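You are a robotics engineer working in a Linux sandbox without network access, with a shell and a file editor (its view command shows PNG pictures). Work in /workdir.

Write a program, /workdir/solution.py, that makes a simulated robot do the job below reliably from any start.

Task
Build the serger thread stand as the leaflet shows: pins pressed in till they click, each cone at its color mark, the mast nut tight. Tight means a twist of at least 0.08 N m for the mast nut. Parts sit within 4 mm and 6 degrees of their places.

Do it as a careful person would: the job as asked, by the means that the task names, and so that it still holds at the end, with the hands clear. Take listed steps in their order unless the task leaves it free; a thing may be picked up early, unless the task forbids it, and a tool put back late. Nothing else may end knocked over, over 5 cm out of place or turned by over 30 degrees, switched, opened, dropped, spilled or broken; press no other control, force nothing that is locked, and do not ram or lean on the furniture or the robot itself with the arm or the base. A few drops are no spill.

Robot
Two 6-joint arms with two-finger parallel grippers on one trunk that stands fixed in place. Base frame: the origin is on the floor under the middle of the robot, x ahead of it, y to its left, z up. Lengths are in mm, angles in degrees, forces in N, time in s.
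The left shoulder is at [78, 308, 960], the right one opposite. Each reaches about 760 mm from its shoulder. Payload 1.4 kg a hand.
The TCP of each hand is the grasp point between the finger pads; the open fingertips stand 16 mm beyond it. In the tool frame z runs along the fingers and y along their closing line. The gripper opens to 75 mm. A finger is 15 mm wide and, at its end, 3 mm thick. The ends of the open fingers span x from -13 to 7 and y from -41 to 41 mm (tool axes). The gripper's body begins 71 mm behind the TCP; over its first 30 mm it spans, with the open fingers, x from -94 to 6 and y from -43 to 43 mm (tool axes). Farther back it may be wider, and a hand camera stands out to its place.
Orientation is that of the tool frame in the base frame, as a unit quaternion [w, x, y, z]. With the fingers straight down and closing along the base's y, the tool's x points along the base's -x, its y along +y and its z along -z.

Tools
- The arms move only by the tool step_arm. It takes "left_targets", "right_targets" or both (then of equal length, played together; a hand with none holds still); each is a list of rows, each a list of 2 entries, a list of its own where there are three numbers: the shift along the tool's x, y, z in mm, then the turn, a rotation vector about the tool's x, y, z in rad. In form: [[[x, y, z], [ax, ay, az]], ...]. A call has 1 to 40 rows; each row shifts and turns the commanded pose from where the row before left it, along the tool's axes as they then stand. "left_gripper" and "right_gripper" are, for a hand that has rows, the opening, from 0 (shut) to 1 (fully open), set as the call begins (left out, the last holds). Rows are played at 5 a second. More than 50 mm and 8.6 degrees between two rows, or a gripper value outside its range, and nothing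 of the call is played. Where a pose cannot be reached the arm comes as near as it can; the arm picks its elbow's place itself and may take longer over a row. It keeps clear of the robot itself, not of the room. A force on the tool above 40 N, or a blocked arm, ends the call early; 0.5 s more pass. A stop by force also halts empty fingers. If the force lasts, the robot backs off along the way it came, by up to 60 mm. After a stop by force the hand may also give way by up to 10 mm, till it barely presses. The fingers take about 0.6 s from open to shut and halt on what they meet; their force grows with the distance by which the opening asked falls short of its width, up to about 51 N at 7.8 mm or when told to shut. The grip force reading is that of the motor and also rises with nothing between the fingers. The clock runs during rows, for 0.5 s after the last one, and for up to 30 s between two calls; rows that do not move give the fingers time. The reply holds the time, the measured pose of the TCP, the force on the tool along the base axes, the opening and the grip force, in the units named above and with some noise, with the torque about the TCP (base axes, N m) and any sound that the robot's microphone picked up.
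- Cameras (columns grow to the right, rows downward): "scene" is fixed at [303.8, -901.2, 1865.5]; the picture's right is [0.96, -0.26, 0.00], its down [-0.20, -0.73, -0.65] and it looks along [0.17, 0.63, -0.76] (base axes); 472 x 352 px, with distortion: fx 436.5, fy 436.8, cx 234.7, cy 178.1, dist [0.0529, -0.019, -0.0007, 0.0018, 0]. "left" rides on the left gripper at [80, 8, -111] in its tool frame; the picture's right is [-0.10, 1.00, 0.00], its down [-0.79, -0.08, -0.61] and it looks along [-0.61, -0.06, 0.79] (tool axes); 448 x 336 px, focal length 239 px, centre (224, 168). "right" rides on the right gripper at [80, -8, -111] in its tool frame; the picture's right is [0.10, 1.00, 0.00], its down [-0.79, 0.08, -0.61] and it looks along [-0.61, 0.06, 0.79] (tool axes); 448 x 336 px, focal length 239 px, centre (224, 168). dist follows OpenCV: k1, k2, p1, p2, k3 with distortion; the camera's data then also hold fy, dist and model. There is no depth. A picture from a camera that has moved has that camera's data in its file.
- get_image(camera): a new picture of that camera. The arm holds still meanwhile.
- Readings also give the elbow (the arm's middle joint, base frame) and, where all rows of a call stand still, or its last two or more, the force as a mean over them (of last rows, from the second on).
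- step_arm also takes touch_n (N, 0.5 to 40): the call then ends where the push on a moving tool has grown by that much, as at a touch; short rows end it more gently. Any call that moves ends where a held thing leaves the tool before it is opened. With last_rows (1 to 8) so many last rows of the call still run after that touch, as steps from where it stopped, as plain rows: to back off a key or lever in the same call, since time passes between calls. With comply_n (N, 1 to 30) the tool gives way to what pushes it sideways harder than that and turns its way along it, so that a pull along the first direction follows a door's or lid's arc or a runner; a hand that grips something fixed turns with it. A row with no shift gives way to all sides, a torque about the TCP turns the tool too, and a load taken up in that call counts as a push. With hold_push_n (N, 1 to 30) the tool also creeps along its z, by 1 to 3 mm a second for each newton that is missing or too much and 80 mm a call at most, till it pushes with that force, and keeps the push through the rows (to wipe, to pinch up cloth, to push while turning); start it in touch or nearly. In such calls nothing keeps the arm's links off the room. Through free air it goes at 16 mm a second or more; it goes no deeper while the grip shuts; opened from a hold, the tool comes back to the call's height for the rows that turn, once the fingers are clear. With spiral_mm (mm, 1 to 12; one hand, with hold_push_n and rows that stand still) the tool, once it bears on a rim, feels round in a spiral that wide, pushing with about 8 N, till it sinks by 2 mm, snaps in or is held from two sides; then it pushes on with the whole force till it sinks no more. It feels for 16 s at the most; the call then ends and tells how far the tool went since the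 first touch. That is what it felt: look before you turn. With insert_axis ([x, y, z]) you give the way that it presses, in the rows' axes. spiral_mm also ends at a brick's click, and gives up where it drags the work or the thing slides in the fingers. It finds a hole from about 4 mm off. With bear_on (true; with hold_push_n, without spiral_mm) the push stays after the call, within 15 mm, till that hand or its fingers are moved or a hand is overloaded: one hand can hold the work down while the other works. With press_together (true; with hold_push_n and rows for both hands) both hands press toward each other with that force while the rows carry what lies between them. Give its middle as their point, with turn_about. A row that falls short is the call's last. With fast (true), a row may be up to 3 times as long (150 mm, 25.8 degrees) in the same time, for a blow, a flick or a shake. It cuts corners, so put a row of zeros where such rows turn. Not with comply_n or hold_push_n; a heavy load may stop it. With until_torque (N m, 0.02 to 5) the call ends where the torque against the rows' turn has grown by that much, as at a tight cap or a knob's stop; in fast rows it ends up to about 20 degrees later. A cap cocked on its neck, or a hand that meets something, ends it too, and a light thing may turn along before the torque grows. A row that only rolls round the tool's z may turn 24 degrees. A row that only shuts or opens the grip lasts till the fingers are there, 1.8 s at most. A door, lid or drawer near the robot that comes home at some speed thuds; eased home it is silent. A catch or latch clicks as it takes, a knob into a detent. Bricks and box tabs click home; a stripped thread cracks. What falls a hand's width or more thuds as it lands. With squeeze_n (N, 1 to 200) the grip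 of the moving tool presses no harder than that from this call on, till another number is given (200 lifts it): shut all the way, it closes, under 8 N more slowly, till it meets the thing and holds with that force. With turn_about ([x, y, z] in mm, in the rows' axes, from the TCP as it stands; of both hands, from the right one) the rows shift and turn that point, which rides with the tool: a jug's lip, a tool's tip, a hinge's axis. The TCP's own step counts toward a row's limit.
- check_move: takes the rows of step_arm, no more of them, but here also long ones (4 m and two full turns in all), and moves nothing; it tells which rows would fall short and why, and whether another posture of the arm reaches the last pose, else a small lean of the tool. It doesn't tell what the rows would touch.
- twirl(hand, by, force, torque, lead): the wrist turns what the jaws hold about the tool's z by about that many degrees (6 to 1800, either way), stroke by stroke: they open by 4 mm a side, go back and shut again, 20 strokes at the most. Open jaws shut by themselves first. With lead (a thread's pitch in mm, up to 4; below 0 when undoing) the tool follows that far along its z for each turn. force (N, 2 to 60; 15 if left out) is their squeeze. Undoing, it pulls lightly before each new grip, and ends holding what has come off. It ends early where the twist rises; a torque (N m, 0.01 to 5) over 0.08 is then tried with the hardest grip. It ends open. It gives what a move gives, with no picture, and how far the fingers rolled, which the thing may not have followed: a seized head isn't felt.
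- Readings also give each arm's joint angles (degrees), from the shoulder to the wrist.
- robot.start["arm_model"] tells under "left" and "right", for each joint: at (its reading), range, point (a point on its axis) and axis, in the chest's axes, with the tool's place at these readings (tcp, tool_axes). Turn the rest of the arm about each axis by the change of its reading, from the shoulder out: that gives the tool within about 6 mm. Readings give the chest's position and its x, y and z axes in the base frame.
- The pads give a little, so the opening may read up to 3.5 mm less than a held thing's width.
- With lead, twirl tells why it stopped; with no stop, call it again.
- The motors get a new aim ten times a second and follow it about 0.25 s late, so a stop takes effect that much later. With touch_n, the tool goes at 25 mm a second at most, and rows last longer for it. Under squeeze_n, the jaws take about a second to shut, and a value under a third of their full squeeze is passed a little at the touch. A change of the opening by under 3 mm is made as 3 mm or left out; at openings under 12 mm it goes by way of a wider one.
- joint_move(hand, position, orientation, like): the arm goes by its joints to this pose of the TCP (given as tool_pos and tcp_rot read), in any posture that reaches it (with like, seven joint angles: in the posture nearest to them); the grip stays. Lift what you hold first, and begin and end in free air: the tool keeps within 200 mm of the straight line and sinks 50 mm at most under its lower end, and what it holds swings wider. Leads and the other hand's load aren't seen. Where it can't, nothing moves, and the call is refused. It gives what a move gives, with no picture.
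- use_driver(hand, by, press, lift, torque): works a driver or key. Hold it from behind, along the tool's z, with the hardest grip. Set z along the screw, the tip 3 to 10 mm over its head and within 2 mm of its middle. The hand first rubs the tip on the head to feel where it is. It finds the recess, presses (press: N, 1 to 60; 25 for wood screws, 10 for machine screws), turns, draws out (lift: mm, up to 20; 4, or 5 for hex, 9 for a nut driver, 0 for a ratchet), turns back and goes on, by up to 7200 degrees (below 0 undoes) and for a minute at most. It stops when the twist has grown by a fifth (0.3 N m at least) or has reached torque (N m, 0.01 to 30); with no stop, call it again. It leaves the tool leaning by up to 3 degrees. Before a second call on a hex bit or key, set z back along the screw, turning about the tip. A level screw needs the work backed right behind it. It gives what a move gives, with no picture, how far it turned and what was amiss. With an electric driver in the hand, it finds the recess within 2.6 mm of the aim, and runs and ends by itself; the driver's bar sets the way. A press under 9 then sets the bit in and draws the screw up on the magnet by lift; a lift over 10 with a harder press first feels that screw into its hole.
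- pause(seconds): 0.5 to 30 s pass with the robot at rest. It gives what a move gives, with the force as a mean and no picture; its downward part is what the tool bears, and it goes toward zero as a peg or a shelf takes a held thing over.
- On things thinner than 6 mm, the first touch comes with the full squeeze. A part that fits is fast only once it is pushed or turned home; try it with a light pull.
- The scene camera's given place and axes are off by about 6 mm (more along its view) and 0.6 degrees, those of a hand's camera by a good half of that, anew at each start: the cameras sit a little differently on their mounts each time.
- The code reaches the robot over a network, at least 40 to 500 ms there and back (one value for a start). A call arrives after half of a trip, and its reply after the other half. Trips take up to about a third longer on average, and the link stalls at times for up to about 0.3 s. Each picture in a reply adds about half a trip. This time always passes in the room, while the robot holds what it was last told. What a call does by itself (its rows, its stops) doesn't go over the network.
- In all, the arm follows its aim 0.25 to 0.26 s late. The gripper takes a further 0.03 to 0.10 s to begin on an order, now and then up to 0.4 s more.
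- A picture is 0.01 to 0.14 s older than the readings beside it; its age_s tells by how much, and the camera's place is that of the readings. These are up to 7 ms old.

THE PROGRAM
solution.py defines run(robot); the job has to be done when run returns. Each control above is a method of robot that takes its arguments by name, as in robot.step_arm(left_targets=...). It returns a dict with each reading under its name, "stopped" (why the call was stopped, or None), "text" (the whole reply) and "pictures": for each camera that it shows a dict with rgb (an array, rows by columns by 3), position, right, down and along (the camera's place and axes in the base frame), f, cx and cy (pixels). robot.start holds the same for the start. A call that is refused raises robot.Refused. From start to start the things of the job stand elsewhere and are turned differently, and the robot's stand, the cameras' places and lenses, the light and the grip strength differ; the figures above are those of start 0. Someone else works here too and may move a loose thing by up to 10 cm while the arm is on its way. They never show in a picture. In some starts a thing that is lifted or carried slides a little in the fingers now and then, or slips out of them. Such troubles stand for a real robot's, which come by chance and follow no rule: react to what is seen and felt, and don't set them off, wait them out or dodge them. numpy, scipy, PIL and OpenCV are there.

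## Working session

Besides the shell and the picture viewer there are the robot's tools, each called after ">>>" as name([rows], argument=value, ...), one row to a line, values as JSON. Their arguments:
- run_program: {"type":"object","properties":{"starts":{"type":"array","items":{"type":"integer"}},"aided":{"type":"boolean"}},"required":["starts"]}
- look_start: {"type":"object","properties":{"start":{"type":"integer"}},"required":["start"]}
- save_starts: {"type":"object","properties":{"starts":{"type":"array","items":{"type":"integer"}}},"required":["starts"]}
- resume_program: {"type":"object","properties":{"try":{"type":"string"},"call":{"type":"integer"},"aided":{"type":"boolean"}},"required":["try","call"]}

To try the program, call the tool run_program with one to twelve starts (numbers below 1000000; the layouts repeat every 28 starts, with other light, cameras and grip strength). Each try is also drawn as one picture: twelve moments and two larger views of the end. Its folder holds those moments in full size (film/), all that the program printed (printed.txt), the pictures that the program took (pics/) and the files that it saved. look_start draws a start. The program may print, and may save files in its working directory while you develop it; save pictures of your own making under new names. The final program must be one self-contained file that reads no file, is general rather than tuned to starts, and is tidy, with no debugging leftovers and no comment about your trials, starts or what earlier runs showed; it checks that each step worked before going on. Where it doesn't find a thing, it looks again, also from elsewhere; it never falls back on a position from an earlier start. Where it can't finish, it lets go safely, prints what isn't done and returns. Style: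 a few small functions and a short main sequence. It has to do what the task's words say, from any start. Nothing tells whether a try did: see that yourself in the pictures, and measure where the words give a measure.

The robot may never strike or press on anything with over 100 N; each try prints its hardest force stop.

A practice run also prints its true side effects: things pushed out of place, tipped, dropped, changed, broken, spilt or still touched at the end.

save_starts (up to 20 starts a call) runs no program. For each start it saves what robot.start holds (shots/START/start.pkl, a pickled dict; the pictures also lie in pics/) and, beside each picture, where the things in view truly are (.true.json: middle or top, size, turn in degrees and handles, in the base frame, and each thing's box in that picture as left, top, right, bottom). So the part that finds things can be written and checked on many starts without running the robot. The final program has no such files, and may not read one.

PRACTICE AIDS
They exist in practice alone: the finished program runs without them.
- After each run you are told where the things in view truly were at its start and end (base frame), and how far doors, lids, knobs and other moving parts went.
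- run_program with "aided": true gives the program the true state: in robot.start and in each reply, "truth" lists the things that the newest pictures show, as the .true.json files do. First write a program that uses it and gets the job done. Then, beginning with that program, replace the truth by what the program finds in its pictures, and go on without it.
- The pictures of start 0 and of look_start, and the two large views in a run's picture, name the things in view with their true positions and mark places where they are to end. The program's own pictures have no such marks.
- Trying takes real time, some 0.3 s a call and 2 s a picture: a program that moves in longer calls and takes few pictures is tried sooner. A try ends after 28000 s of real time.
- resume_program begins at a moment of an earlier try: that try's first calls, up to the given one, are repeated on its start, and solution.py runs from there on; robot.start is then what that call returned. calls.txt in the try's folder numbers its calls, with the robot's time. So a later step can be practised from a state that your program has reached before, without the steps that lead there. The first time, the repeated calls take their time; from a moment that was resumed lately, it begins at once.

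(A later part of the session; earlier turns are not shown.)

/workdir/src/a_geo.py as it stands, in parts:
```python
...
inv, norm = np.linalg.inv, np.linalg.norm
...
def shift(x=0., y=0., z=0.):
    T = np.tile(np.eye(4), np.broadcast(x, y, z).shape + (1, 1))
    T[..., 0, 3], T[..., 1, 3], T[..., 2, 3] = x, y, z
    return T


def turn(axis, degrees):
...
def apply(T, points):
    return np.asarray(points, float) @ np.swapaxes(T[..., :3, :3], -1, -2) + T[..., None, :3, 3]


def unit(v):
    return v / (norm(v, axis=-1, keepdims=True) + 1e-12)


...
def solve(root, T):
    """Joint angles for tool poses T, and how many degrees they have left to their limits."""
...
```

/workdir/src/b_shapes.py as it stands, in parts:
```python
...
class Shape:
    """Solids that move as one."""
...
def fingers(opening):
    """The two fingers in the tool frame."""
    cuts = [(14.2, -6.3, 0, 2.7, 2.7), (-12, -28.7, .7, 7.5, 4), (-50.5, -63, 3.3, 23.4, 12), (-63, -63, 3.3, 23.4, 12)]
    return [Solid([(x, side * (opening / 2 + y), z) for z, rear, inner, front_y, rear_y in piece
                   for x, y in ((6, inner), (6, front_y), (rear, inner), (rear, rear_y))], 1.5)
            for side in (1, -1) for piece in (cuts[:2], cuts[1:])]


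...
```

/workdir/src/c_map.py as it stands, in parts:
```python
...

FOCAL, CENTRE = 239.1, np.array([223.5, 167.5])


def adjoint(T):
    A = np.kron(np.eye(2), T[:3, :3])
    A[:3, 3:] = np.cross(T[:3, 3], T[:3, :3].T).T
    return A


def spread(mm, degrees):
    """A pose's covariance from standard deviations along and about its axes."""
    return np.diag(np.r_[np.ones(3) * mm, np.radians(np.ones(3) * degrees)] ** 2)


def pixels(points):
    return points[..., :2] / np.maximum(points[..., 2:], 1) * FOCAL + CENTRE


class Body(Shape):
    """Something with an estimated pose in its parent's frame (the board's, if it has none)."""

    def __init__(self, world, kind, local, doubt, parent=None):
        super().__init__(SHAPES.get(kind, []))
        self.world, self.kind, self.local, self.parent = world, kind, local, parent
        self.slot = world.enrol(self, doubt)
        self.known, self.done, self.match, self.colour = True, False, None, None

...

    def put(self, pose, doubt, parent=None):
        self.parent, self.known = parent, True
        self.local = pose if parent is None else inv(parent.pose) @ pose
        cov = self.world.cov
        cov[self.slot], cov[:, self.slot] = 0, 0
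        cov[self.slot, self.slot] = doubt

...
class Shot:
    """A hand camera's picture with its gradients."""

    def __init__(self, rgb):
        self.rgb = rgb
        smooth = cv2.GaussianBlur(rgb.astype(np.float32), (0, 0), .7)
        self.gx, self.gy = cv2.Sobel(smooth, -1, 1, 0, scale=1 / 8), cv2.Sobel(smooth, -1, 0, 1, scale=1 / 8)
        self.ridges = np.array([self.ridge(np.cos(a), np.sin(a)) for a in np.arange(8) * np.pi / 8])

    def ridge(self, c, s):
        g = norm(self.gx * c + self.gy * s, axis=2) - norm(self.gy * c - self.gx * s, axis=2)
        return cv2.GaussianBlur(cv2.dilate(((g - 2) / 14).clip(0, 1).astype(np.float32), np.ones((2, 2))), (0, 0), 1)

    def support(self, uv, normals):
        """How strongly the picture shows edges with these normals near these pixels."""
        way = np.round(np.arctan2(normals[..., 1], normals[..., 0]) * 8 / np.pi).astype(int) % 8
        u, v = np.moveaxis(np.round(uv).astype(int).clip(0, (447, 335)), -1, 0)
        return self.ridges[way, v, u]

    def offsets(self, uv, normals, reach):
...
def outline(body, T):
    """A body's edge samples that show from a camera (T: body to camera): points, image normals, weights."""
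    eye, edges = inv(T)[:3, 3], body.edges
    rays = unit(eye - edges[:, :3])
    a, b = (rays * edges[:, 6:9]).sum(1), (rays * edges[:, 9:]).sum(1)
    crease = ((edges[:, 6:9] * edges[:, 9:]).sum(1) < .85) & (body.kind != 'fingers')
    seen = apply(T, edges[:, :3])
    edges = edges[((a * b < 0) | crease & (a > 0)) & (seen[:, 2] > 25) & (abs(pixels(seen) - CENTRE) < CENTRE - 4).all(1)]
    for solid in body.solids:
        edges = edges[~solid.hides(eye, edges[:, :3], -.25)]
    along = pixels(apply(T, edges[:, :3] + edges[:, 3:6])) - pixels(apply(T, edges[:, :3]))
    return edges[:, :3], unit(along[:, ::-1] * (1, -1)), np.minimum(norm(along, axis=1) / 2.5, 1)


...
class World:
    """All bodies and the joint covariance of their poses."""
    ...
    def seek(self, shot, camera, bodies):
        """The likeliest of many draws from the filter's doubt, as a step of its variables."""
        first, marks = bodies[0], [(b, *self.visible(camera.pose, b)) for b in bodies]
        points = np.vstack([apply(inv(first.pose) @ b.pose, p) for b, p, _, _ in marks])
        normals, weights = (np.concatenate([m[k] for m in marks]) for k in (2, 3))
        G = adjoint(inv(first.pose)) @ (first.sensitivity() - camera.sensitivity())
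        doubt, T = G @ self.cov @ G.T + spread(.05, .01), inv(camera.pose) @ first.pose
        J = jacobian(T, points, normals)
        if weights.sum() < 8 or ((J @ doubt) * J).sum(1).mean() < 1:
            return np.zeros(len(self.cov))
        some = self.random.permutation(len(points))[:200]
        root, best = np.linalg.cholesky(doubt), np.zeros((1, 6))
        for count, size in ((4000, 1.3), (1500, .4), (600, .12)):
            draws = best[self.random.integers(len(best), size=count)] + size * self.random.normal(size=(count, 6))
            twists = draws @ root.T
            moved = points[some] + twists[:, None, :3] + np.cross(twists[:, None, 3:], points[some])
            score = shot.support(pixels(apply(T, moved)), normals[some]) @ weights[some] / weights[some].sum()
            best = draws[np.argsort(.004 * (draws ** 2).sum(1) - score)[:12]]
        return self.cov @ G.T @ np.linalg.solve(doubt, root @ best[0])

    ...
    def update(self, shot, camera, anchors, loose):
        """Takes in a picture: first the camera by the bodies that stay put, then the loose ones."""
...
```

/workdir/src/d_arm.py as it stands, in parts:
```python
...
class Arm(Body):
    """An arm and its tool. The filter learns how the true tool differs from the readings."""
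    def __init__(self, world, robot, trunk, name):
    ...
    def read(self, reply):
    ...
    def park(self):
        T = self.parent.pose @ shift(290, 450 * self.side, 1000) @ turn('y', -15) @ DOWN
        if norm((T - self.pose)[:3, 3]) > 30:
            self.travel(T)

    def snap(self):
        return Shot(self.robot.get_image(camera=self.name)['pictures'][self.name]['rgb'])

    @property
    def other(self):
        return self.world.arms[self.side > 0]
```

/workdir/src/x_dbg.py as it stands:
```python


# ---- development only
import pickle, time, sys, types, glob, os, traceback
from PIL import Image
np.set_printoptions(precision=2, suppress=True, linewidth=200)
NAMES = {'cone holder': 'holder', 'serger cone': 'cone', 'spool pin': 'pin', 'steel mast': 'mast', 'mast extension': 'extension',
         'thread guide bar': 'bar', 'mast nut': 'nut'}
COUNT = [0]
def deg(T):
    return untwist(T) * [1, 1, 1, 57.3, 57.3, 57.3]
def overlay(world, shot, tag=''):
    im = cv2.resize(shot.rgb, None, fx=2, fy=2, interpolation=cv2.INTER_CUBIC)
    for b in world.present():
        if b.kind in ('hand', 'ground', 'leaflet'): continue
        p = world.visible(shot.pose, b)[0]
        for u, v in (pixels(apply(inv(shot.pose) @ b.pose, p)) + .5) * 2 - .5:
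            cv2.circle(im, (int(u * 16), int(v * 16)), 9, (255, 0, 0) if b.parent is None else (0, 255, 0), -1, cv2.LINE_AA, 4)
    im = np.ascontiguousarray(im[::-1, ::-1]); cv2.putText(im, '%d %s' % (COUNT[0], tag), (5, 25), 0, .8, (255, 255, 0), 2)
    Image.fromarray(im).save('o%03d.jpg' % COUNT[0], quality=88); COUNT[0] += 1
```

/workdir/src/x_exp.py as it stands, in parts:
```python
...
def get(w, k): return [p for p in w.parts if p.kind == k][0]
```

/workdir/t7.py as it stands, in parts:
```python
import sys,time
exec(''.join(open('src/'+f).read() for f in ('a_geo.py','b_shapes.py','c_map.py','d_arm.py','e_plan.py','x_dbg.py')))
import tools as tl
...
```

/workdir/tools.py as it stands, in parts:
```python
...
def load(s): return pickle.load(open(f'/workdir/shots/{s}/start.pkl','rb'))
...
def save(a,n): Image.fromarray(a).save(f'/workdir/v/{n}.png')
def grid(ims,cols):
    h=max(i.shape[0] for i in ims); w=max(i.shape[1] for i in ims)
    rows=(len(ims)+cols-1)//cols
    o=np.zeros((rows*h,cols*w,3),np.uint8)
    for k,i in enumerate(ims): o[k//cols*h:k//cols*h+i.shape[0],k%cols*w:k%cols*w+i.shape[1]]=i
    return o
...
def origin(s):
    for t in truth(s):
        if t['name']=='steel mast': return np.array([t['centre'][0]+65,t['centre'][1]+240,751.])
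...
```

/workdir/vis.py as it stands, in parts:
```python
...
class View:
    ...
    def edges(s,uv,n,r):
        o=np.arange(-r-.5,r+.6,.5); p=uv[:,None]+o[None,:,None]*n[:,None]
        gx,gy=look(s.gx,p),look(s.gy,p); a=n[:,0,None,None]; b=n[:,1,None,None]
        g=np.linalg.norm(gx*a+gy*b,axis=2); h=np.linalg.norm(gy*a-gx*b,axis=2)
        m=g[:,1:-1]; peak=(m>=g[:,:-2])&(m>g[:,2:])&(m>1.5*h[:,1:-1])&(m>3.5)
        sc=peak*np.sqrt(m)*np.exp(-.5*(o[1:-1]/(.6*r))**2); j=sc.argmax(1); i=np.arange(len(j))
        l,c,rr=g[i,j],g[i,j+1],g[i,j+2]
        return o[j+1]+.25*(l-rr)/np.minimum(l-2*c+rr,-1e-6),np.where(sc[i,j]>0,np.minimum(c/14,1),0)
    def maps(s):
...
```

```bash
cd /workdir && python - <<'E'
from tools import *
ims=[]
for s in (1,2,6,9,12,15,18,24):
    d=load(s)
    ims+= [d['pictures'][k]['rgb'][::-1,::-1] for k in ('left','right')]
save(grid(ims,4),'a')
for s in range(28):
    d=load(s); print(s,origin(s)[:2],np.round(d['left_tool_pos']),np.round(d['right_tool_pos']))
E
```

```text
0 [565. -20.] [290. 417. 973.] [ 332. -213.  974.]
1 [515. -20.] [ 289.  419. 1007.] [ 227. -503. 1000.]
2 [465.  80.] [265. 463. 973.] [ 294. -158.  974.]
3 [415.  30.] [ 260.   80. 1020.] [ 240. -488. 1001.]
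4 [415. -20.] [ 268.   63. 1014.] [ 285. -173. 1010.]
5 [465. -20.] [295. 413. 972.] [ 336. -204.  974.]
6 [515.  80.] [ 305.  136. 1004.] [ 263. -459. 1028.]
7 [465. 130.] [244. 483. 972.] [ 318. -100.  974.]
8 [415. -20.] [294. 411. 972.] [ 302. -254.  974.]
9 [415.  30.] [ 283.  432. 1005.] [ 342. -198.  974.]
10 [415. -20.] [300. 402. 972.] [ 301. -254. 1030.]
11 [465.  80.] [266. 459. 972.] [ 260. -468.  973.]
12 [515.  80.] [267. 461. 972.] [ 258. -464. 1014.]
13 [465. -20.] [289. 421. 972.] [ 322. -228.  996.]
14 [515.  30.] [279. 438. 972.] [ 320. -227.  974.]
15 [515.  80.] [265. 460. 973.] [ 259. -464.  973.]
16 [565. -70.] [ 298.  400. 1000.] [ 286. -271. 1034.]
17 [415. -20.] [296. 408. 972.] [ 312. -243.  974.]
18 [465. -20.] [ 291.  420. 1001.] [ 327. -274.  974.]
19 [415.  30.] [313. 120. 974.] [ 293. -161.  974.]
20 [515. -20.] [284. 425. 967.] [ 328. -219.  974.]
21 [515. -20.] [289. 418. 972.] [ 339. -203.  974.]
22 [465.  30.] [279. 436. 973.] [ 297. -152. 1009.]
23 [515.  80.] [268. 459. 972.] [ 311. -122.  974.]
24 [515.  30.] [281. 438. 972.] [ 324. -225.  974.]
25 [415. -20.] [298. 408. 973.] [ 329. -218. 1002.]
26 [515. -20.] [291. 420. 972.] [ 226. -498. 1021.]
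27 [465.  80.] [ 261.  462. 1016.] [ 262. -460. 1004.]
```

View /workdir/v/a.png

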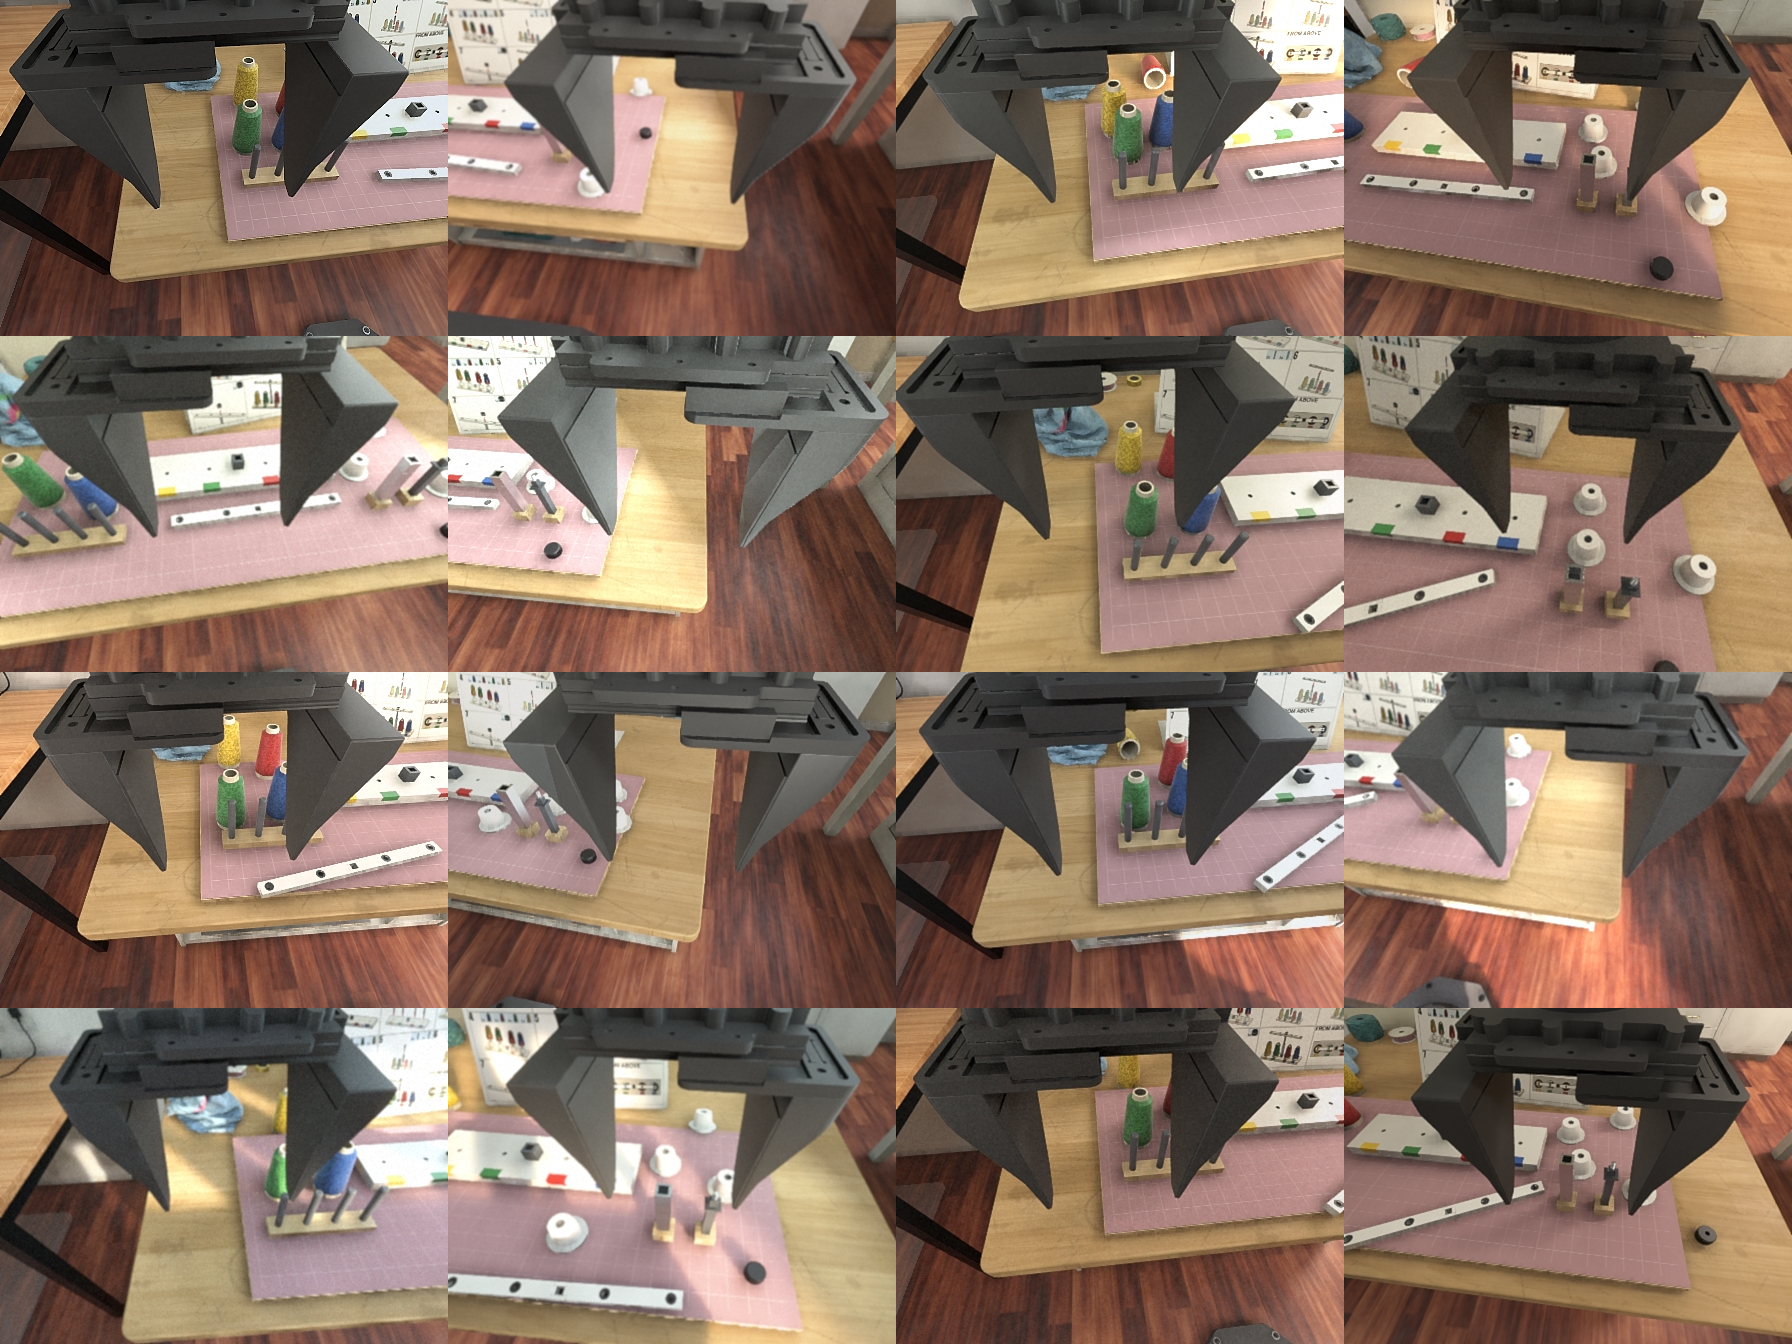

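```bash
cd /workdir && cat > t9.py <<'E'
from tools import *
ims=[]
for s in (1,2,6,9,12,15,18,24,3,7,21,26):
    d=load(s)
    for k in ('left','right'):
        rgb=d['pictures'][k]['rgb'][::-1,::-1]
        L=np.log(cv2.GaussianBlur(rgb.astype(np.float32),(0,0),1)+8)
        a,b=L[...,0]-L[...,1],L[...,2]-L[...,1]
        H=np.histogram2d(b.ravel(),a.ravel(),bins=(168,112),range=((-1,.6),(-.4,.7)))[0]
        h=cv2.resize((np.log1p(H)*40).clip(0,255).astype(np.uint8),(224,336),interpolation=cv2.INTER_NEAREST)
        h=np.dstack([h]*3); h[210]=(255,0,0); h[:,81]=(255,0,0)
        ims.append(h)
save(grid(ims,8),'a')
E
python t9.py
```

```text
(no output)
```

View /workdir/v/a.png

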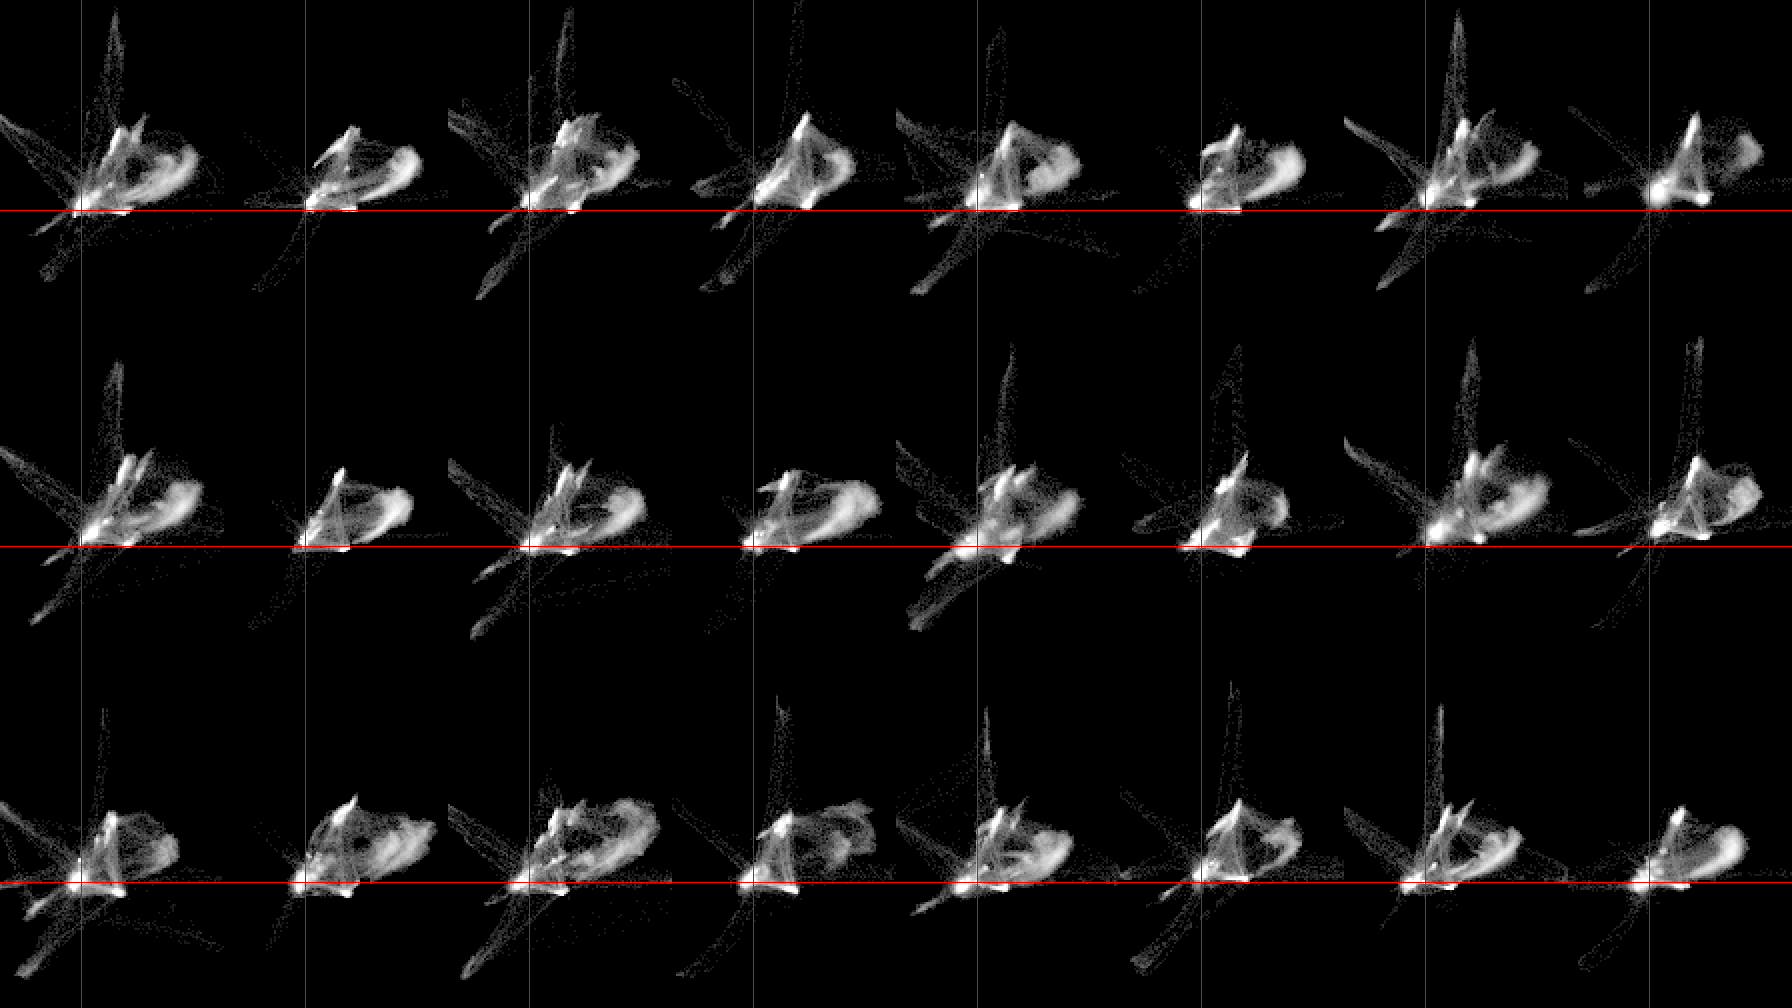

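```bash
cd /workdir && cp -r src old/src2 && cat > t10.py <<'E'
from tools import *
COLOURS = {
    'pink': ((.1, -.1, 3.7), (.38, .16, 6)), 'wood': ((0, -.6, 4), (.35, -.16, 6)),
    'white': ((-.1, -.15, 4.7), (.1, .1, 6)), 'dark': ((-.15, -.15, 0), (.13, .18, 4.7)),
    'red': ((.55, -.2, 0), (9, .3, 6)), 'green': ((-9, -9, 0), (-.15, -.12, 6)),
    'blue': ((-9, .22, 0), (0, 9, 6)), 'yellow': ((-.1, -9, 4), (.35, -.6, 6))}
PAL=dict(pink=(255,150,200),wood=(160,120,60),white=(255,255,255),dark=(70,70,70),red=(255,0,0),green=(0,200,0),blue=(0,0,255),yellow=(255,255,0))
def classes(rgb):
    r,g,b=np.moveaxis(np.log(cv2.GaussianBlur(rgb.astype(np.float32),(0,0),.8)+8),2,0)
    f=np.dstack([r-g,b-g,g]); c=np.median(f[-40:,150:300,:2].reshape(-1,2),0); f[...,:2]-=c*.7
    out=np.zeros(rgb.shape,np.uint8); out[:]=(0,90,90)
    for k,(lo,hi) in COLOURS.items(): out[cv2.inRange(f,lo,hi)>0]=PAL[k]
    return out,c
if __name__=='__main__':
  ims=[]
  for s in (1,2,6,9,12,15,18,24):
    d=load(s)
    for k in ('left','right'):
        o,c=classes(d['pictures'][k]['rgb']); print(s,k,c.round(2)); ims.append(o[::-1,::-1])
  save(grid(ims,4),'a')
E
python t10.py
```

```text
1 left [ 0.   -0.02]
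1 right [ 0.02 -0.03]
2 left [-0.01 -0.04]
2 right [ 0.03 -0.06]
6 left [-0.01 -0.06]
6 right [-0.03 -0.03]
9 left [ 0.02 -0.06]
9 right [ 0.03 -0.07]
12 left [ 0.05 -0.05]
12 right [ 0.   -0.03]
15 left [ 0.02 -0.  ]
15 right [-0.02 -0.01]
18 left [-0.07  0.03]
18 right [-0.03 -0.02]
24 left [ 0.05 -0.06]
24 right [ 0.03 -0.06]
```

View /workdir/v/a.png

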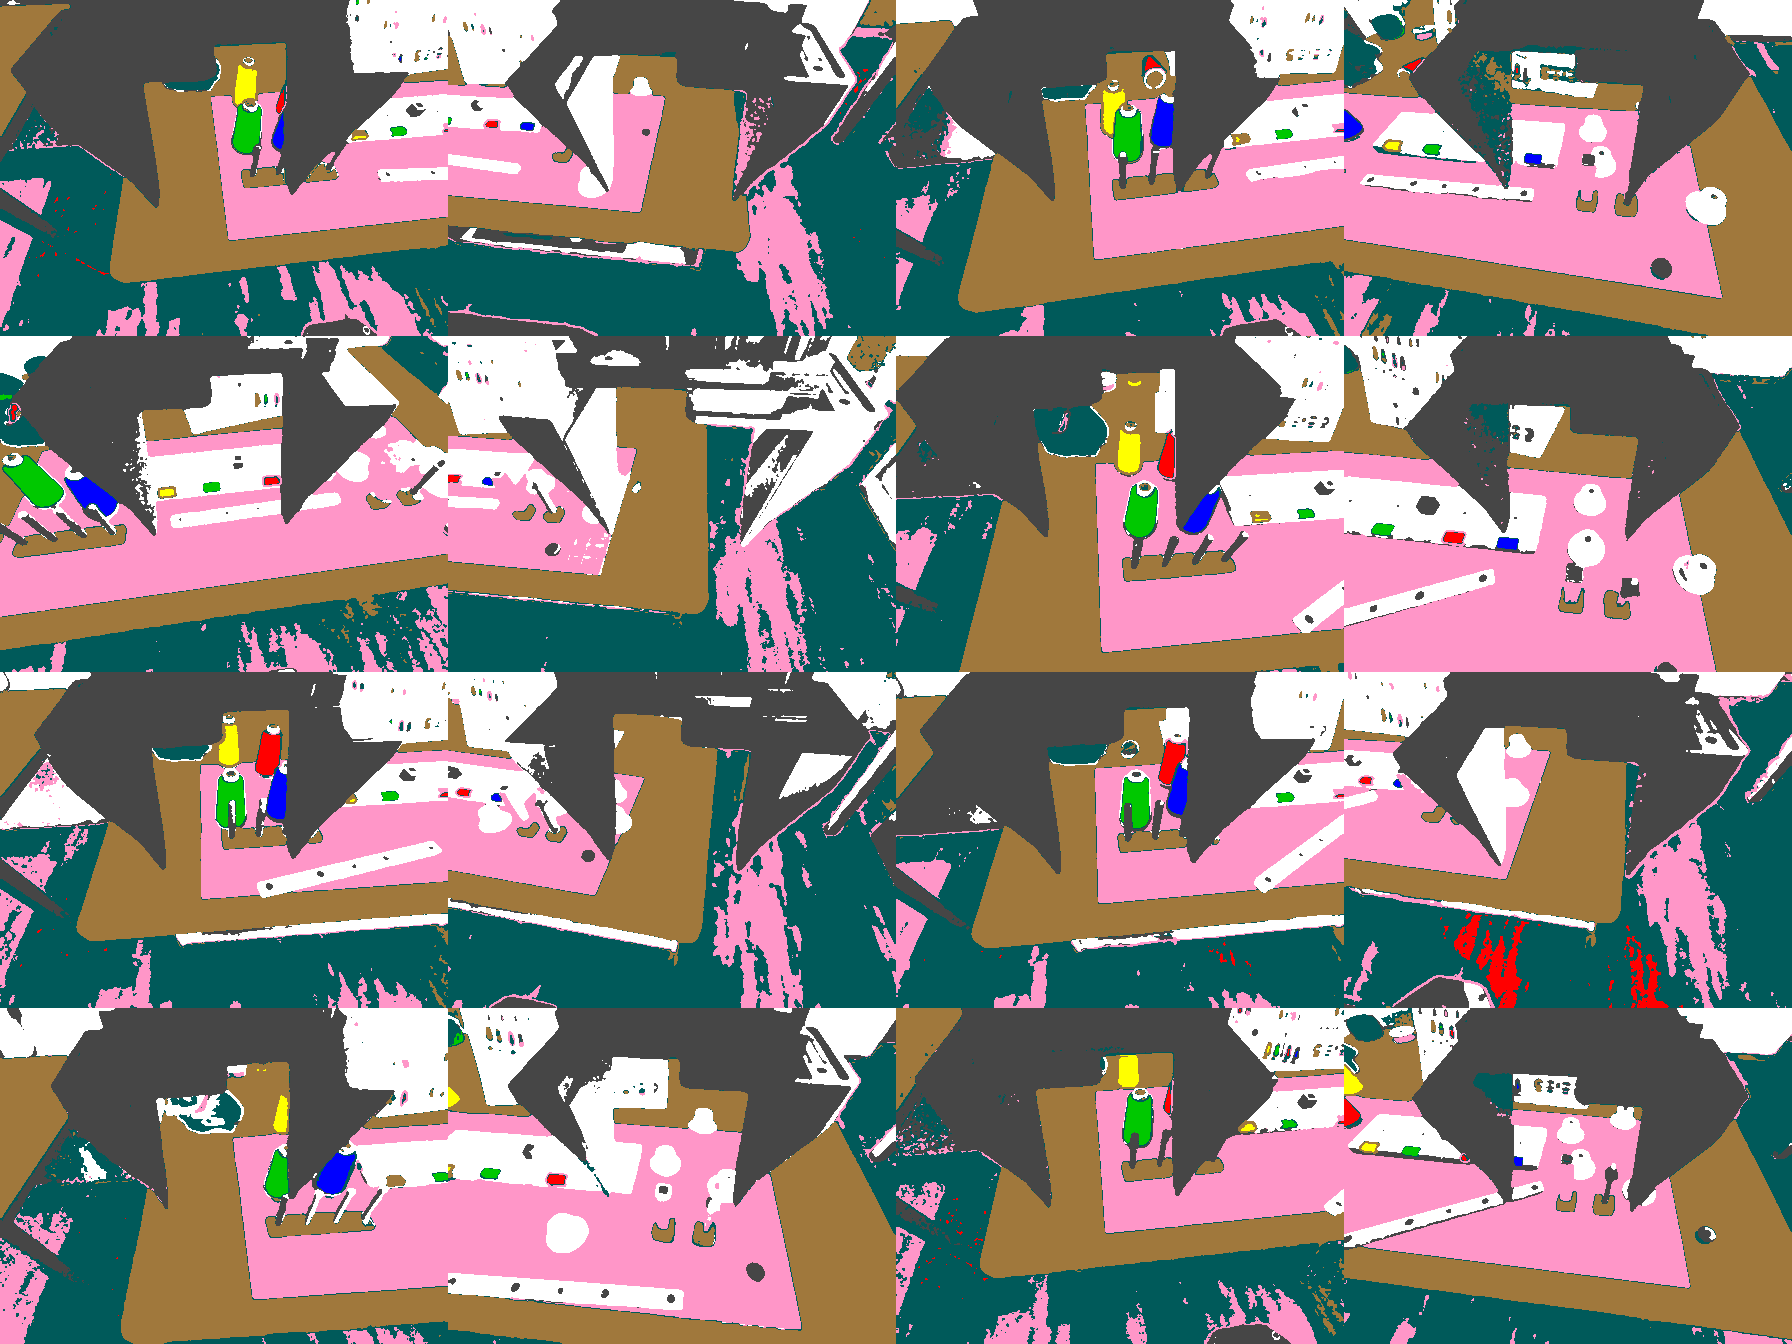

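```bash
cd /workdir && python - <<'E'
p='src/c_map.py'; s=open(p).read()
s=s.replace('''FOCAL, CENTRE = 239.1, np.array([223.5, 167.5])
''','''FOCAL, CENTRE = 239.1, np.array([223.5, 167.5])
COLOURS = {  # lowest and highest log(red / green), log(blue / green) and log(green)
    'pink': ((.1, -.1, 3.9), (.38, .16, 6)), 'wood': ((0, -.6, 4.3), (.35, -.16, 6)),
    'white': ((-.1, -.15, 4.7), (.1, .1, 6)), 'dark': ((-.15, -.25, 0), (.15, .18, 4.7)),
    'red': ((.55, -.2, 0), (9, .3, 6)), 'green': ((-9, -9, 0), (-.15, -.12, 6)),
    'blue': ((-9, .22, 0), (0, 9, 6)), 'yellow': ((-.1, -9, 4), (.35, -.6, 6)), None: ((9, 9, 9), (9, 9, 9))}
PAINT = {'mat': 'pink', 'base': 'white', 'holder': 'white', 'bar': 'white', 'nut': 'dark', 'pin': 'dark'}
''')
s=s.replace('''def pixels(points):
    return points[..., :2] / np.maximum(points[..., 2:], 1) * FOCAL + CENTRE
''','''def pixels(points):
    return points[..., :2] / np.maximum(points[..., 2:], 1) * FOCAL + CENTRE


def sample(maps, layers, uv):
    u, v = np.moveaxis((uv + .5).astype(int).clip(0, (447, 335)), -1, 0)
    return maps[layers, v, u]
''')
s=s.replace("self.known, self.done, self.match, self.colour = True, False, None, None","self.known, self.done, self.match, self.colour = True, False, None, PAINT.get(kind)")
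s=s.replace('''    """A hand camera's picture with its gradients."""''','''    """A hand camera's picture with its edges and colours. The grey gripper at its foot sets the white balance."""''')
s=s.replace('''for a in np.arange(8) * np.pi / 8])

''','''for a in np.arange(8) * np.pi / 8])
        red, green, blue = np.moveaxis(np.log(smooth + 8), 2, 0)
        tones = np.dstack([red - green, blue - green, green])
        tones[..., :2] -= .7 * np.median(tones[-40:, 150:300, :2], axis=(0, 1))
        self.colours = np.array([cv2.inRange(tones, *bounds) > 0 for bounds in COLOURS.values()], np.int8)

''',1)
s=s.replace('''    def support(self, uv, normals):
        """How strongly the picture shows edges with these normals near these pixels."""
        way = np.round(np.arctan2(normals[..., 1], normals[..., 0]) * 8 / np.pi).astype(int) % 8
        u, v = np.moveaxis(np.round(uv).astype(int).clip(0, (447, 335)), -1, 0)
        return self.ridges[way, v, u]
''','''    def support(self, uv, normals, layers, reach):
        """How strongly the picture shows edges near these pixels, with the colours of these layers on their inner side."""
        way = np.round(np.arctan2(normals[:, 1], normals[:, 0]) * 8 / np.pi).astype(int) % 8
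        step = normals * (2 + reach * (np.arange(len(way)) % 3))[:, None]
        contrast = sample(self.colours, layers, uv - step) - sample(self.colours, layers, uv + step)
        return sample(self.ridges, way, uv) + min(.3 + .1 * reach, 1) * contrast
''')
s=s.replace('''    along = pixels(apply(T, edges[:, :3] + edges[:, 3:6])) - pixels(apply(T, edges[:, :3]))
    return edges[:, :3], unit(along[:, ::-1] * (1, -1)), np.minimum(norm(along, axis=1) / 2.5, 1)
''','''    uv, along, inward = (pixels(apply(T, edges[:, :3] + d)) for d in (0, edges[:, 3:6], .01 * (body.middle - edges[:, :3])))
    normals = unit((along - uv)[:, ::-1] * (1, -1))
    normals[(normals * (inward - uv)).sum(1) > 0] *= -1
    return edges[:, :3], normals, np.minimum(norm(along - uv, axis=1) / 2.5, 1)
''')
old=s[s.index("        if weights.sum() < 8 or"):s.index("        return self.cov @ G.T @ np.linalg.solve(doubt")]
s=s.replace(old,'''        if weights.sum() < 8 or (blur := np.sqrt(((J @ doubt) * J).sum(1).mean())) < 1:
            return np.zeros(len(self.cov))
        layers = np.concatenate([np.full(len(p), b.layer) for b, p, _, _ in marks])
        root, best, size = np.linalg.cholesky(doubt), np.zeros((1, 6)), 1.3
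        while size * blur > .3:
            some = self.random.permutation(len(points))[:200]
            draws = best[self.random.integers(len(best), size=1500)] + size * self.random.normal(size=(1500, 6))
            draws = np.vstack([best, draws])
            twists = draws @ root.T
            moved = points[some] + twists[:, None, :3] + np.cross(twists[:, None, 3:], points[some])
            score = shot.support(pixels(apply(T, moved)), normals[some], layers[some], .4 * size * blur)
            best = draws[np.argsort(.004 * (draws ** 2).sum(1) - score @ weights[some] / weights[some].sum())[:12]]
            size *= .55
''')
s=s.replace('''    def put(self, pose, doubt, parent=None):''','''    @property
    def layer(self):
        return list(COLOURS).index(self.colour)

    def put(self, pose, doubt, parent=None):''')
open(p,'w').write(s)
E
cat > t11.py <<'E'
import sys,time
exec(''.join(open('src/'+f).read() for f in ('a_geo.py','b_shapes.py','c_map.py','d_arm.py','e_plan.py','x_dbg.py')))
import tools as tl
class R: pass
def rough_board(arms, shots):
    uv = grid(np.arange(4, 448, 6), np.arange(4, 336, 6)); votes=[]
    for arm, shot in zip(arms, shots):
        camera = arm.local @ arm.camera.local
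        rays = np.c_[(uv - CENTRE) / FOCAL, np.ones(len(uv))] @ camera[:3, :3].T
        points = camera[:3, 3] + rays * (751 - camera[2, 3]) / rays[:, 2:]
        vote = sample(shot.colours, 0, uv) - sample(shot.colours, 1, uv) -.15
        votes.append(np.c_[points, vote][(rays[:,2]<-.2)&(sample(shot.colours,3,uv)==0)])
    votes = np.vstack(votes)
    best=[]
    for yaw in range(-30,31,3):
        p=apply(turn('z',-yaw),votes[:,:3]); e=np.arange(-1200,1201,10)
        H=np.histogram2d(p[:,0],p[:,1],(e,e),weights=votes[:,3])[0]
        S=cv2.boxFilter(H,-1,(84,35),normalize=False)
        S=cv2.GaussianBlur(S,(0,0),1.5)
        i,j=np.unravel_index(S.argmax(),S.shape)
        best.append((S.max(),yaw,e[i]+5,e[j]))
    _,yaw,x,y=max(best)
    return turn('z',yaw)@shift(x,y,751)
ims=[]
for s in range(28):
    r=R(); r.start=tl.load(s); o=tl.origin(s); w=World(); t0=time.time()
    w.trunk=Body(w,'trunk',shift(),spread(0,0)); w.arms=[Arm(w,r,w.trunk,n) for n in ('left','right')]
    w.fixed=[Body(w,k,shift(),spread(0,0)) for k in ('mat','racks','base')]
    shots=[Shot(r.start['pictures'][a.name]['rgb']) for a in w.arms]
    for b in w.fixed: b.known=False
    for arm,sh in zip(w.arms,shots):
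        f = Body(w, 'fingers', shift(), spread(0, 0), arm); Shape.__init__(f, fingers(75))
        for _ in range(2): w.update(sh, arm.camera, [f], [])
        f.known=False
    for b in w.fixed: b.known=True
    B=rough_board(w.arms,shots); 
    w.trunk.put(inv(B),adjoint(B)@spread((20,20,3),(.3,.3,3))@adjoint(B).T)
    out='%d rough %s'%(s,deg(shift(*-o)@B)[[0,1,5]])
    for arm,sh in zip(w.arms,shots):
        w.update(sh,arm.camera,w.fixed,[])
        out+=' | '+' '.join('%.2f'%(b.match or -1) for b in w.fixed)
    print(out,deg(shift(*-o)@inv(w.trunk.pose)),'%.1fs'%(time.time()-t0))
E
export OMP_NUM_THREADS=1 OPENBLAS_NUM_THREADS=1; python t11.py
```

```text
0 rough [10.  0.  0.] | 0.83 0.74 0.85 | 0.75 0.55 0.83 [-5.92  1.22 -0.75  0.08 -0.09 -0.17] 1.2s
1 rough [-0.18  3.03 -3.  ] | 0.99 0.80 0.90 | 0.95 0.58 0.80 [-2.45  3.16  0.32 -0.1   0.05  0.1 ] 1.1s
2 rough [ 10. -10.   0.] | 0.94 0.78 0.73 | 0.91 0.69 0.78 [-0.68 -1.78  0.42 -0.02  0.   -0.45] 1.1s
3 rough [0. 0. 0.] | 0.87 0.69 0.92 | 0.84 0.54 0.64 [-2.16 -4.43  0.21 -0.03 -0.01 -0.03] 1.0s
4 rough [  0. -20.   0.] | 0.84 0.69 0.91 | 0.90 0.57 0.94 [-1.76 -3.84 -0.26 -0.12  0.01  0.17] 1.1s
5 rough [ 0.41 15.64 -3.  ] | 0.98 0.83 0.89 | 0.95 0.59 0.93 [ 0.36  2.67 -0.07  0.01 -0.03  1.37] 1.1s
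6 rough [10. 10.  0.] | 0.88 0.68 0.90 | 0.93 0.56 0.72 [-4.66  2.62  0.36 -0.13  0.03  0.84] 1.0s
7 rough [10. 10.  0.] | 0.85 0.85 0.89 | 0.86 0.59 0.87 [-6.43  4.28 -0.48  0.1  -0.07 -0.34] 1.0s
8 rough [10.  0.  0.] | 1.00 0.72 0.86 | 0.87 0.68 0.88 [-1.79  1.54 -0.26  0.01 -0.05 -0.35] 1.0s
9 rough [10. 10.  0.] | 0.91 0.73 0.90 | 0.90 0.52 0.86 [-2.72  3.29 -0.7   0.08 -0.07 -0.21] 1.0s
10 rough [-30.  10.   0.] | 0.93 0.78 0.85 | 0.88 0.74 0.79 [-0.93  0.88  0.86  0.13  0.13  0.12] 1.1s
11 rough [-10.   0.   0.] | 0.83 0.81 0.88 | 0.90 0.63 0.63 [-2.3   2.16  1.47 -0.1   0.13  0.11] 1.0s
12 rough [  0. -10.   0.] | 0.72 0.88 0.88 | 0.84 0.48 0.70 [ 2.55  2.05  2.08 -0.09  0.19 -0.07] 0.9s
13 rough [10. 10.  0.] | 0.99 0.77 0.88 | 0.79 0.49 0.86 [-3.89  4.87 -0.7   0.05 -0.08  0.05] 1.1s
14 rough [ -8.6  -16.48  -3.  ] | 0.87 0.80 0.88 | 0.88 0.61 0.88 [-0.41 -2.93  1.61 -0.06  0.15 -0.15] 1.1s
15 rough [  7.19 -12.58   3.  ] | 0.90 0.82 0.89 | 0.94 0.25 0.78 [-1.35 -7.92  0.67  0.03  0.06 -0.33] 1.1s
16 rough [20. 10.  0.] | 0.94 0.73 0.87 | 0.75 0.68 0.90 [-5.73  2.38 -0.78  0.15 -0.14 -0.13] 1.0s
17 rough [10. 10.  0.] | 0.97 0.74 0.89 | 0.90 0.65 0.90 [-4.29  3.48 -0.76  0.14 -0.09 -0.87] 1.0s
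18 rough [1.46 4.39 3.  ] | 0.96 0.77 0.73 | 0.61 0.60 0.73 [ 0.18 -1.36  0.62  0.12  0.08 -0.32] 1.1s
19 rough [10. 10.  0.] | 0.88 0.67 0.90 | 0.92 0.64 0.91 [-3.34  0.4  -0.47  0.08 -0.05 -0.12] 1.1s
20 rough [10.85 22.48 -3.  ] | 0.93 0.73 0.80 | 0.86 0.55 0.85 [-3.91  9.01 -0.94 -0.   -0.14  0.35] 1.0s
21 rough [20.31 11.97 -3.  ] | 0.84 0.81 0.74 | 0.90 0.62 0.94 [-4.89  2.91 -0.31  0.14 -0.06 -0.41] 1.0s
22 rough [10.  0.  0.] | 0.94 0.85 0.86 | 0.75 0.52 0.94 [-2.17  0.43  0.26  0.06 -0.01 -0.22] 1.1s
23 rough [16.13  7.92  3.  ] | 0.77 0.81 0.85 | 0.74 0.61 0.88 [-6.6   4.23 -1.59  0.09 -0.18 -0.07] 1.0s
24 rough [10.  0.  0.] | 0.91 0.71 0.88 | 0.89 0.54 0.89 [-2.07  2.41  0.03  0.03 -0.03  0.19] 1.0s
25 rough [1.52 1.77 3.  ] | 0.97 0.75 0.86 | 1.00 0.50 0.88 [-1.37  0.52 -0.06  0.11 -0.01 -0.2 ] 1.0s
26 rough [10. 10.  0.] | 1.00 0.77 0.84 | 0.76 0.42 0.86 [ 1.21  4.41  0.9  -0.05  0.04  0.3 ] 1.0s
27 rough [-4.87  6.04 -3.  ] | 0.90 0.82 0.91 | 0.95 0.59 0.61 [ 2.48 -0.5   1.96 -0.05  0.17  0.23] 1.2s
```

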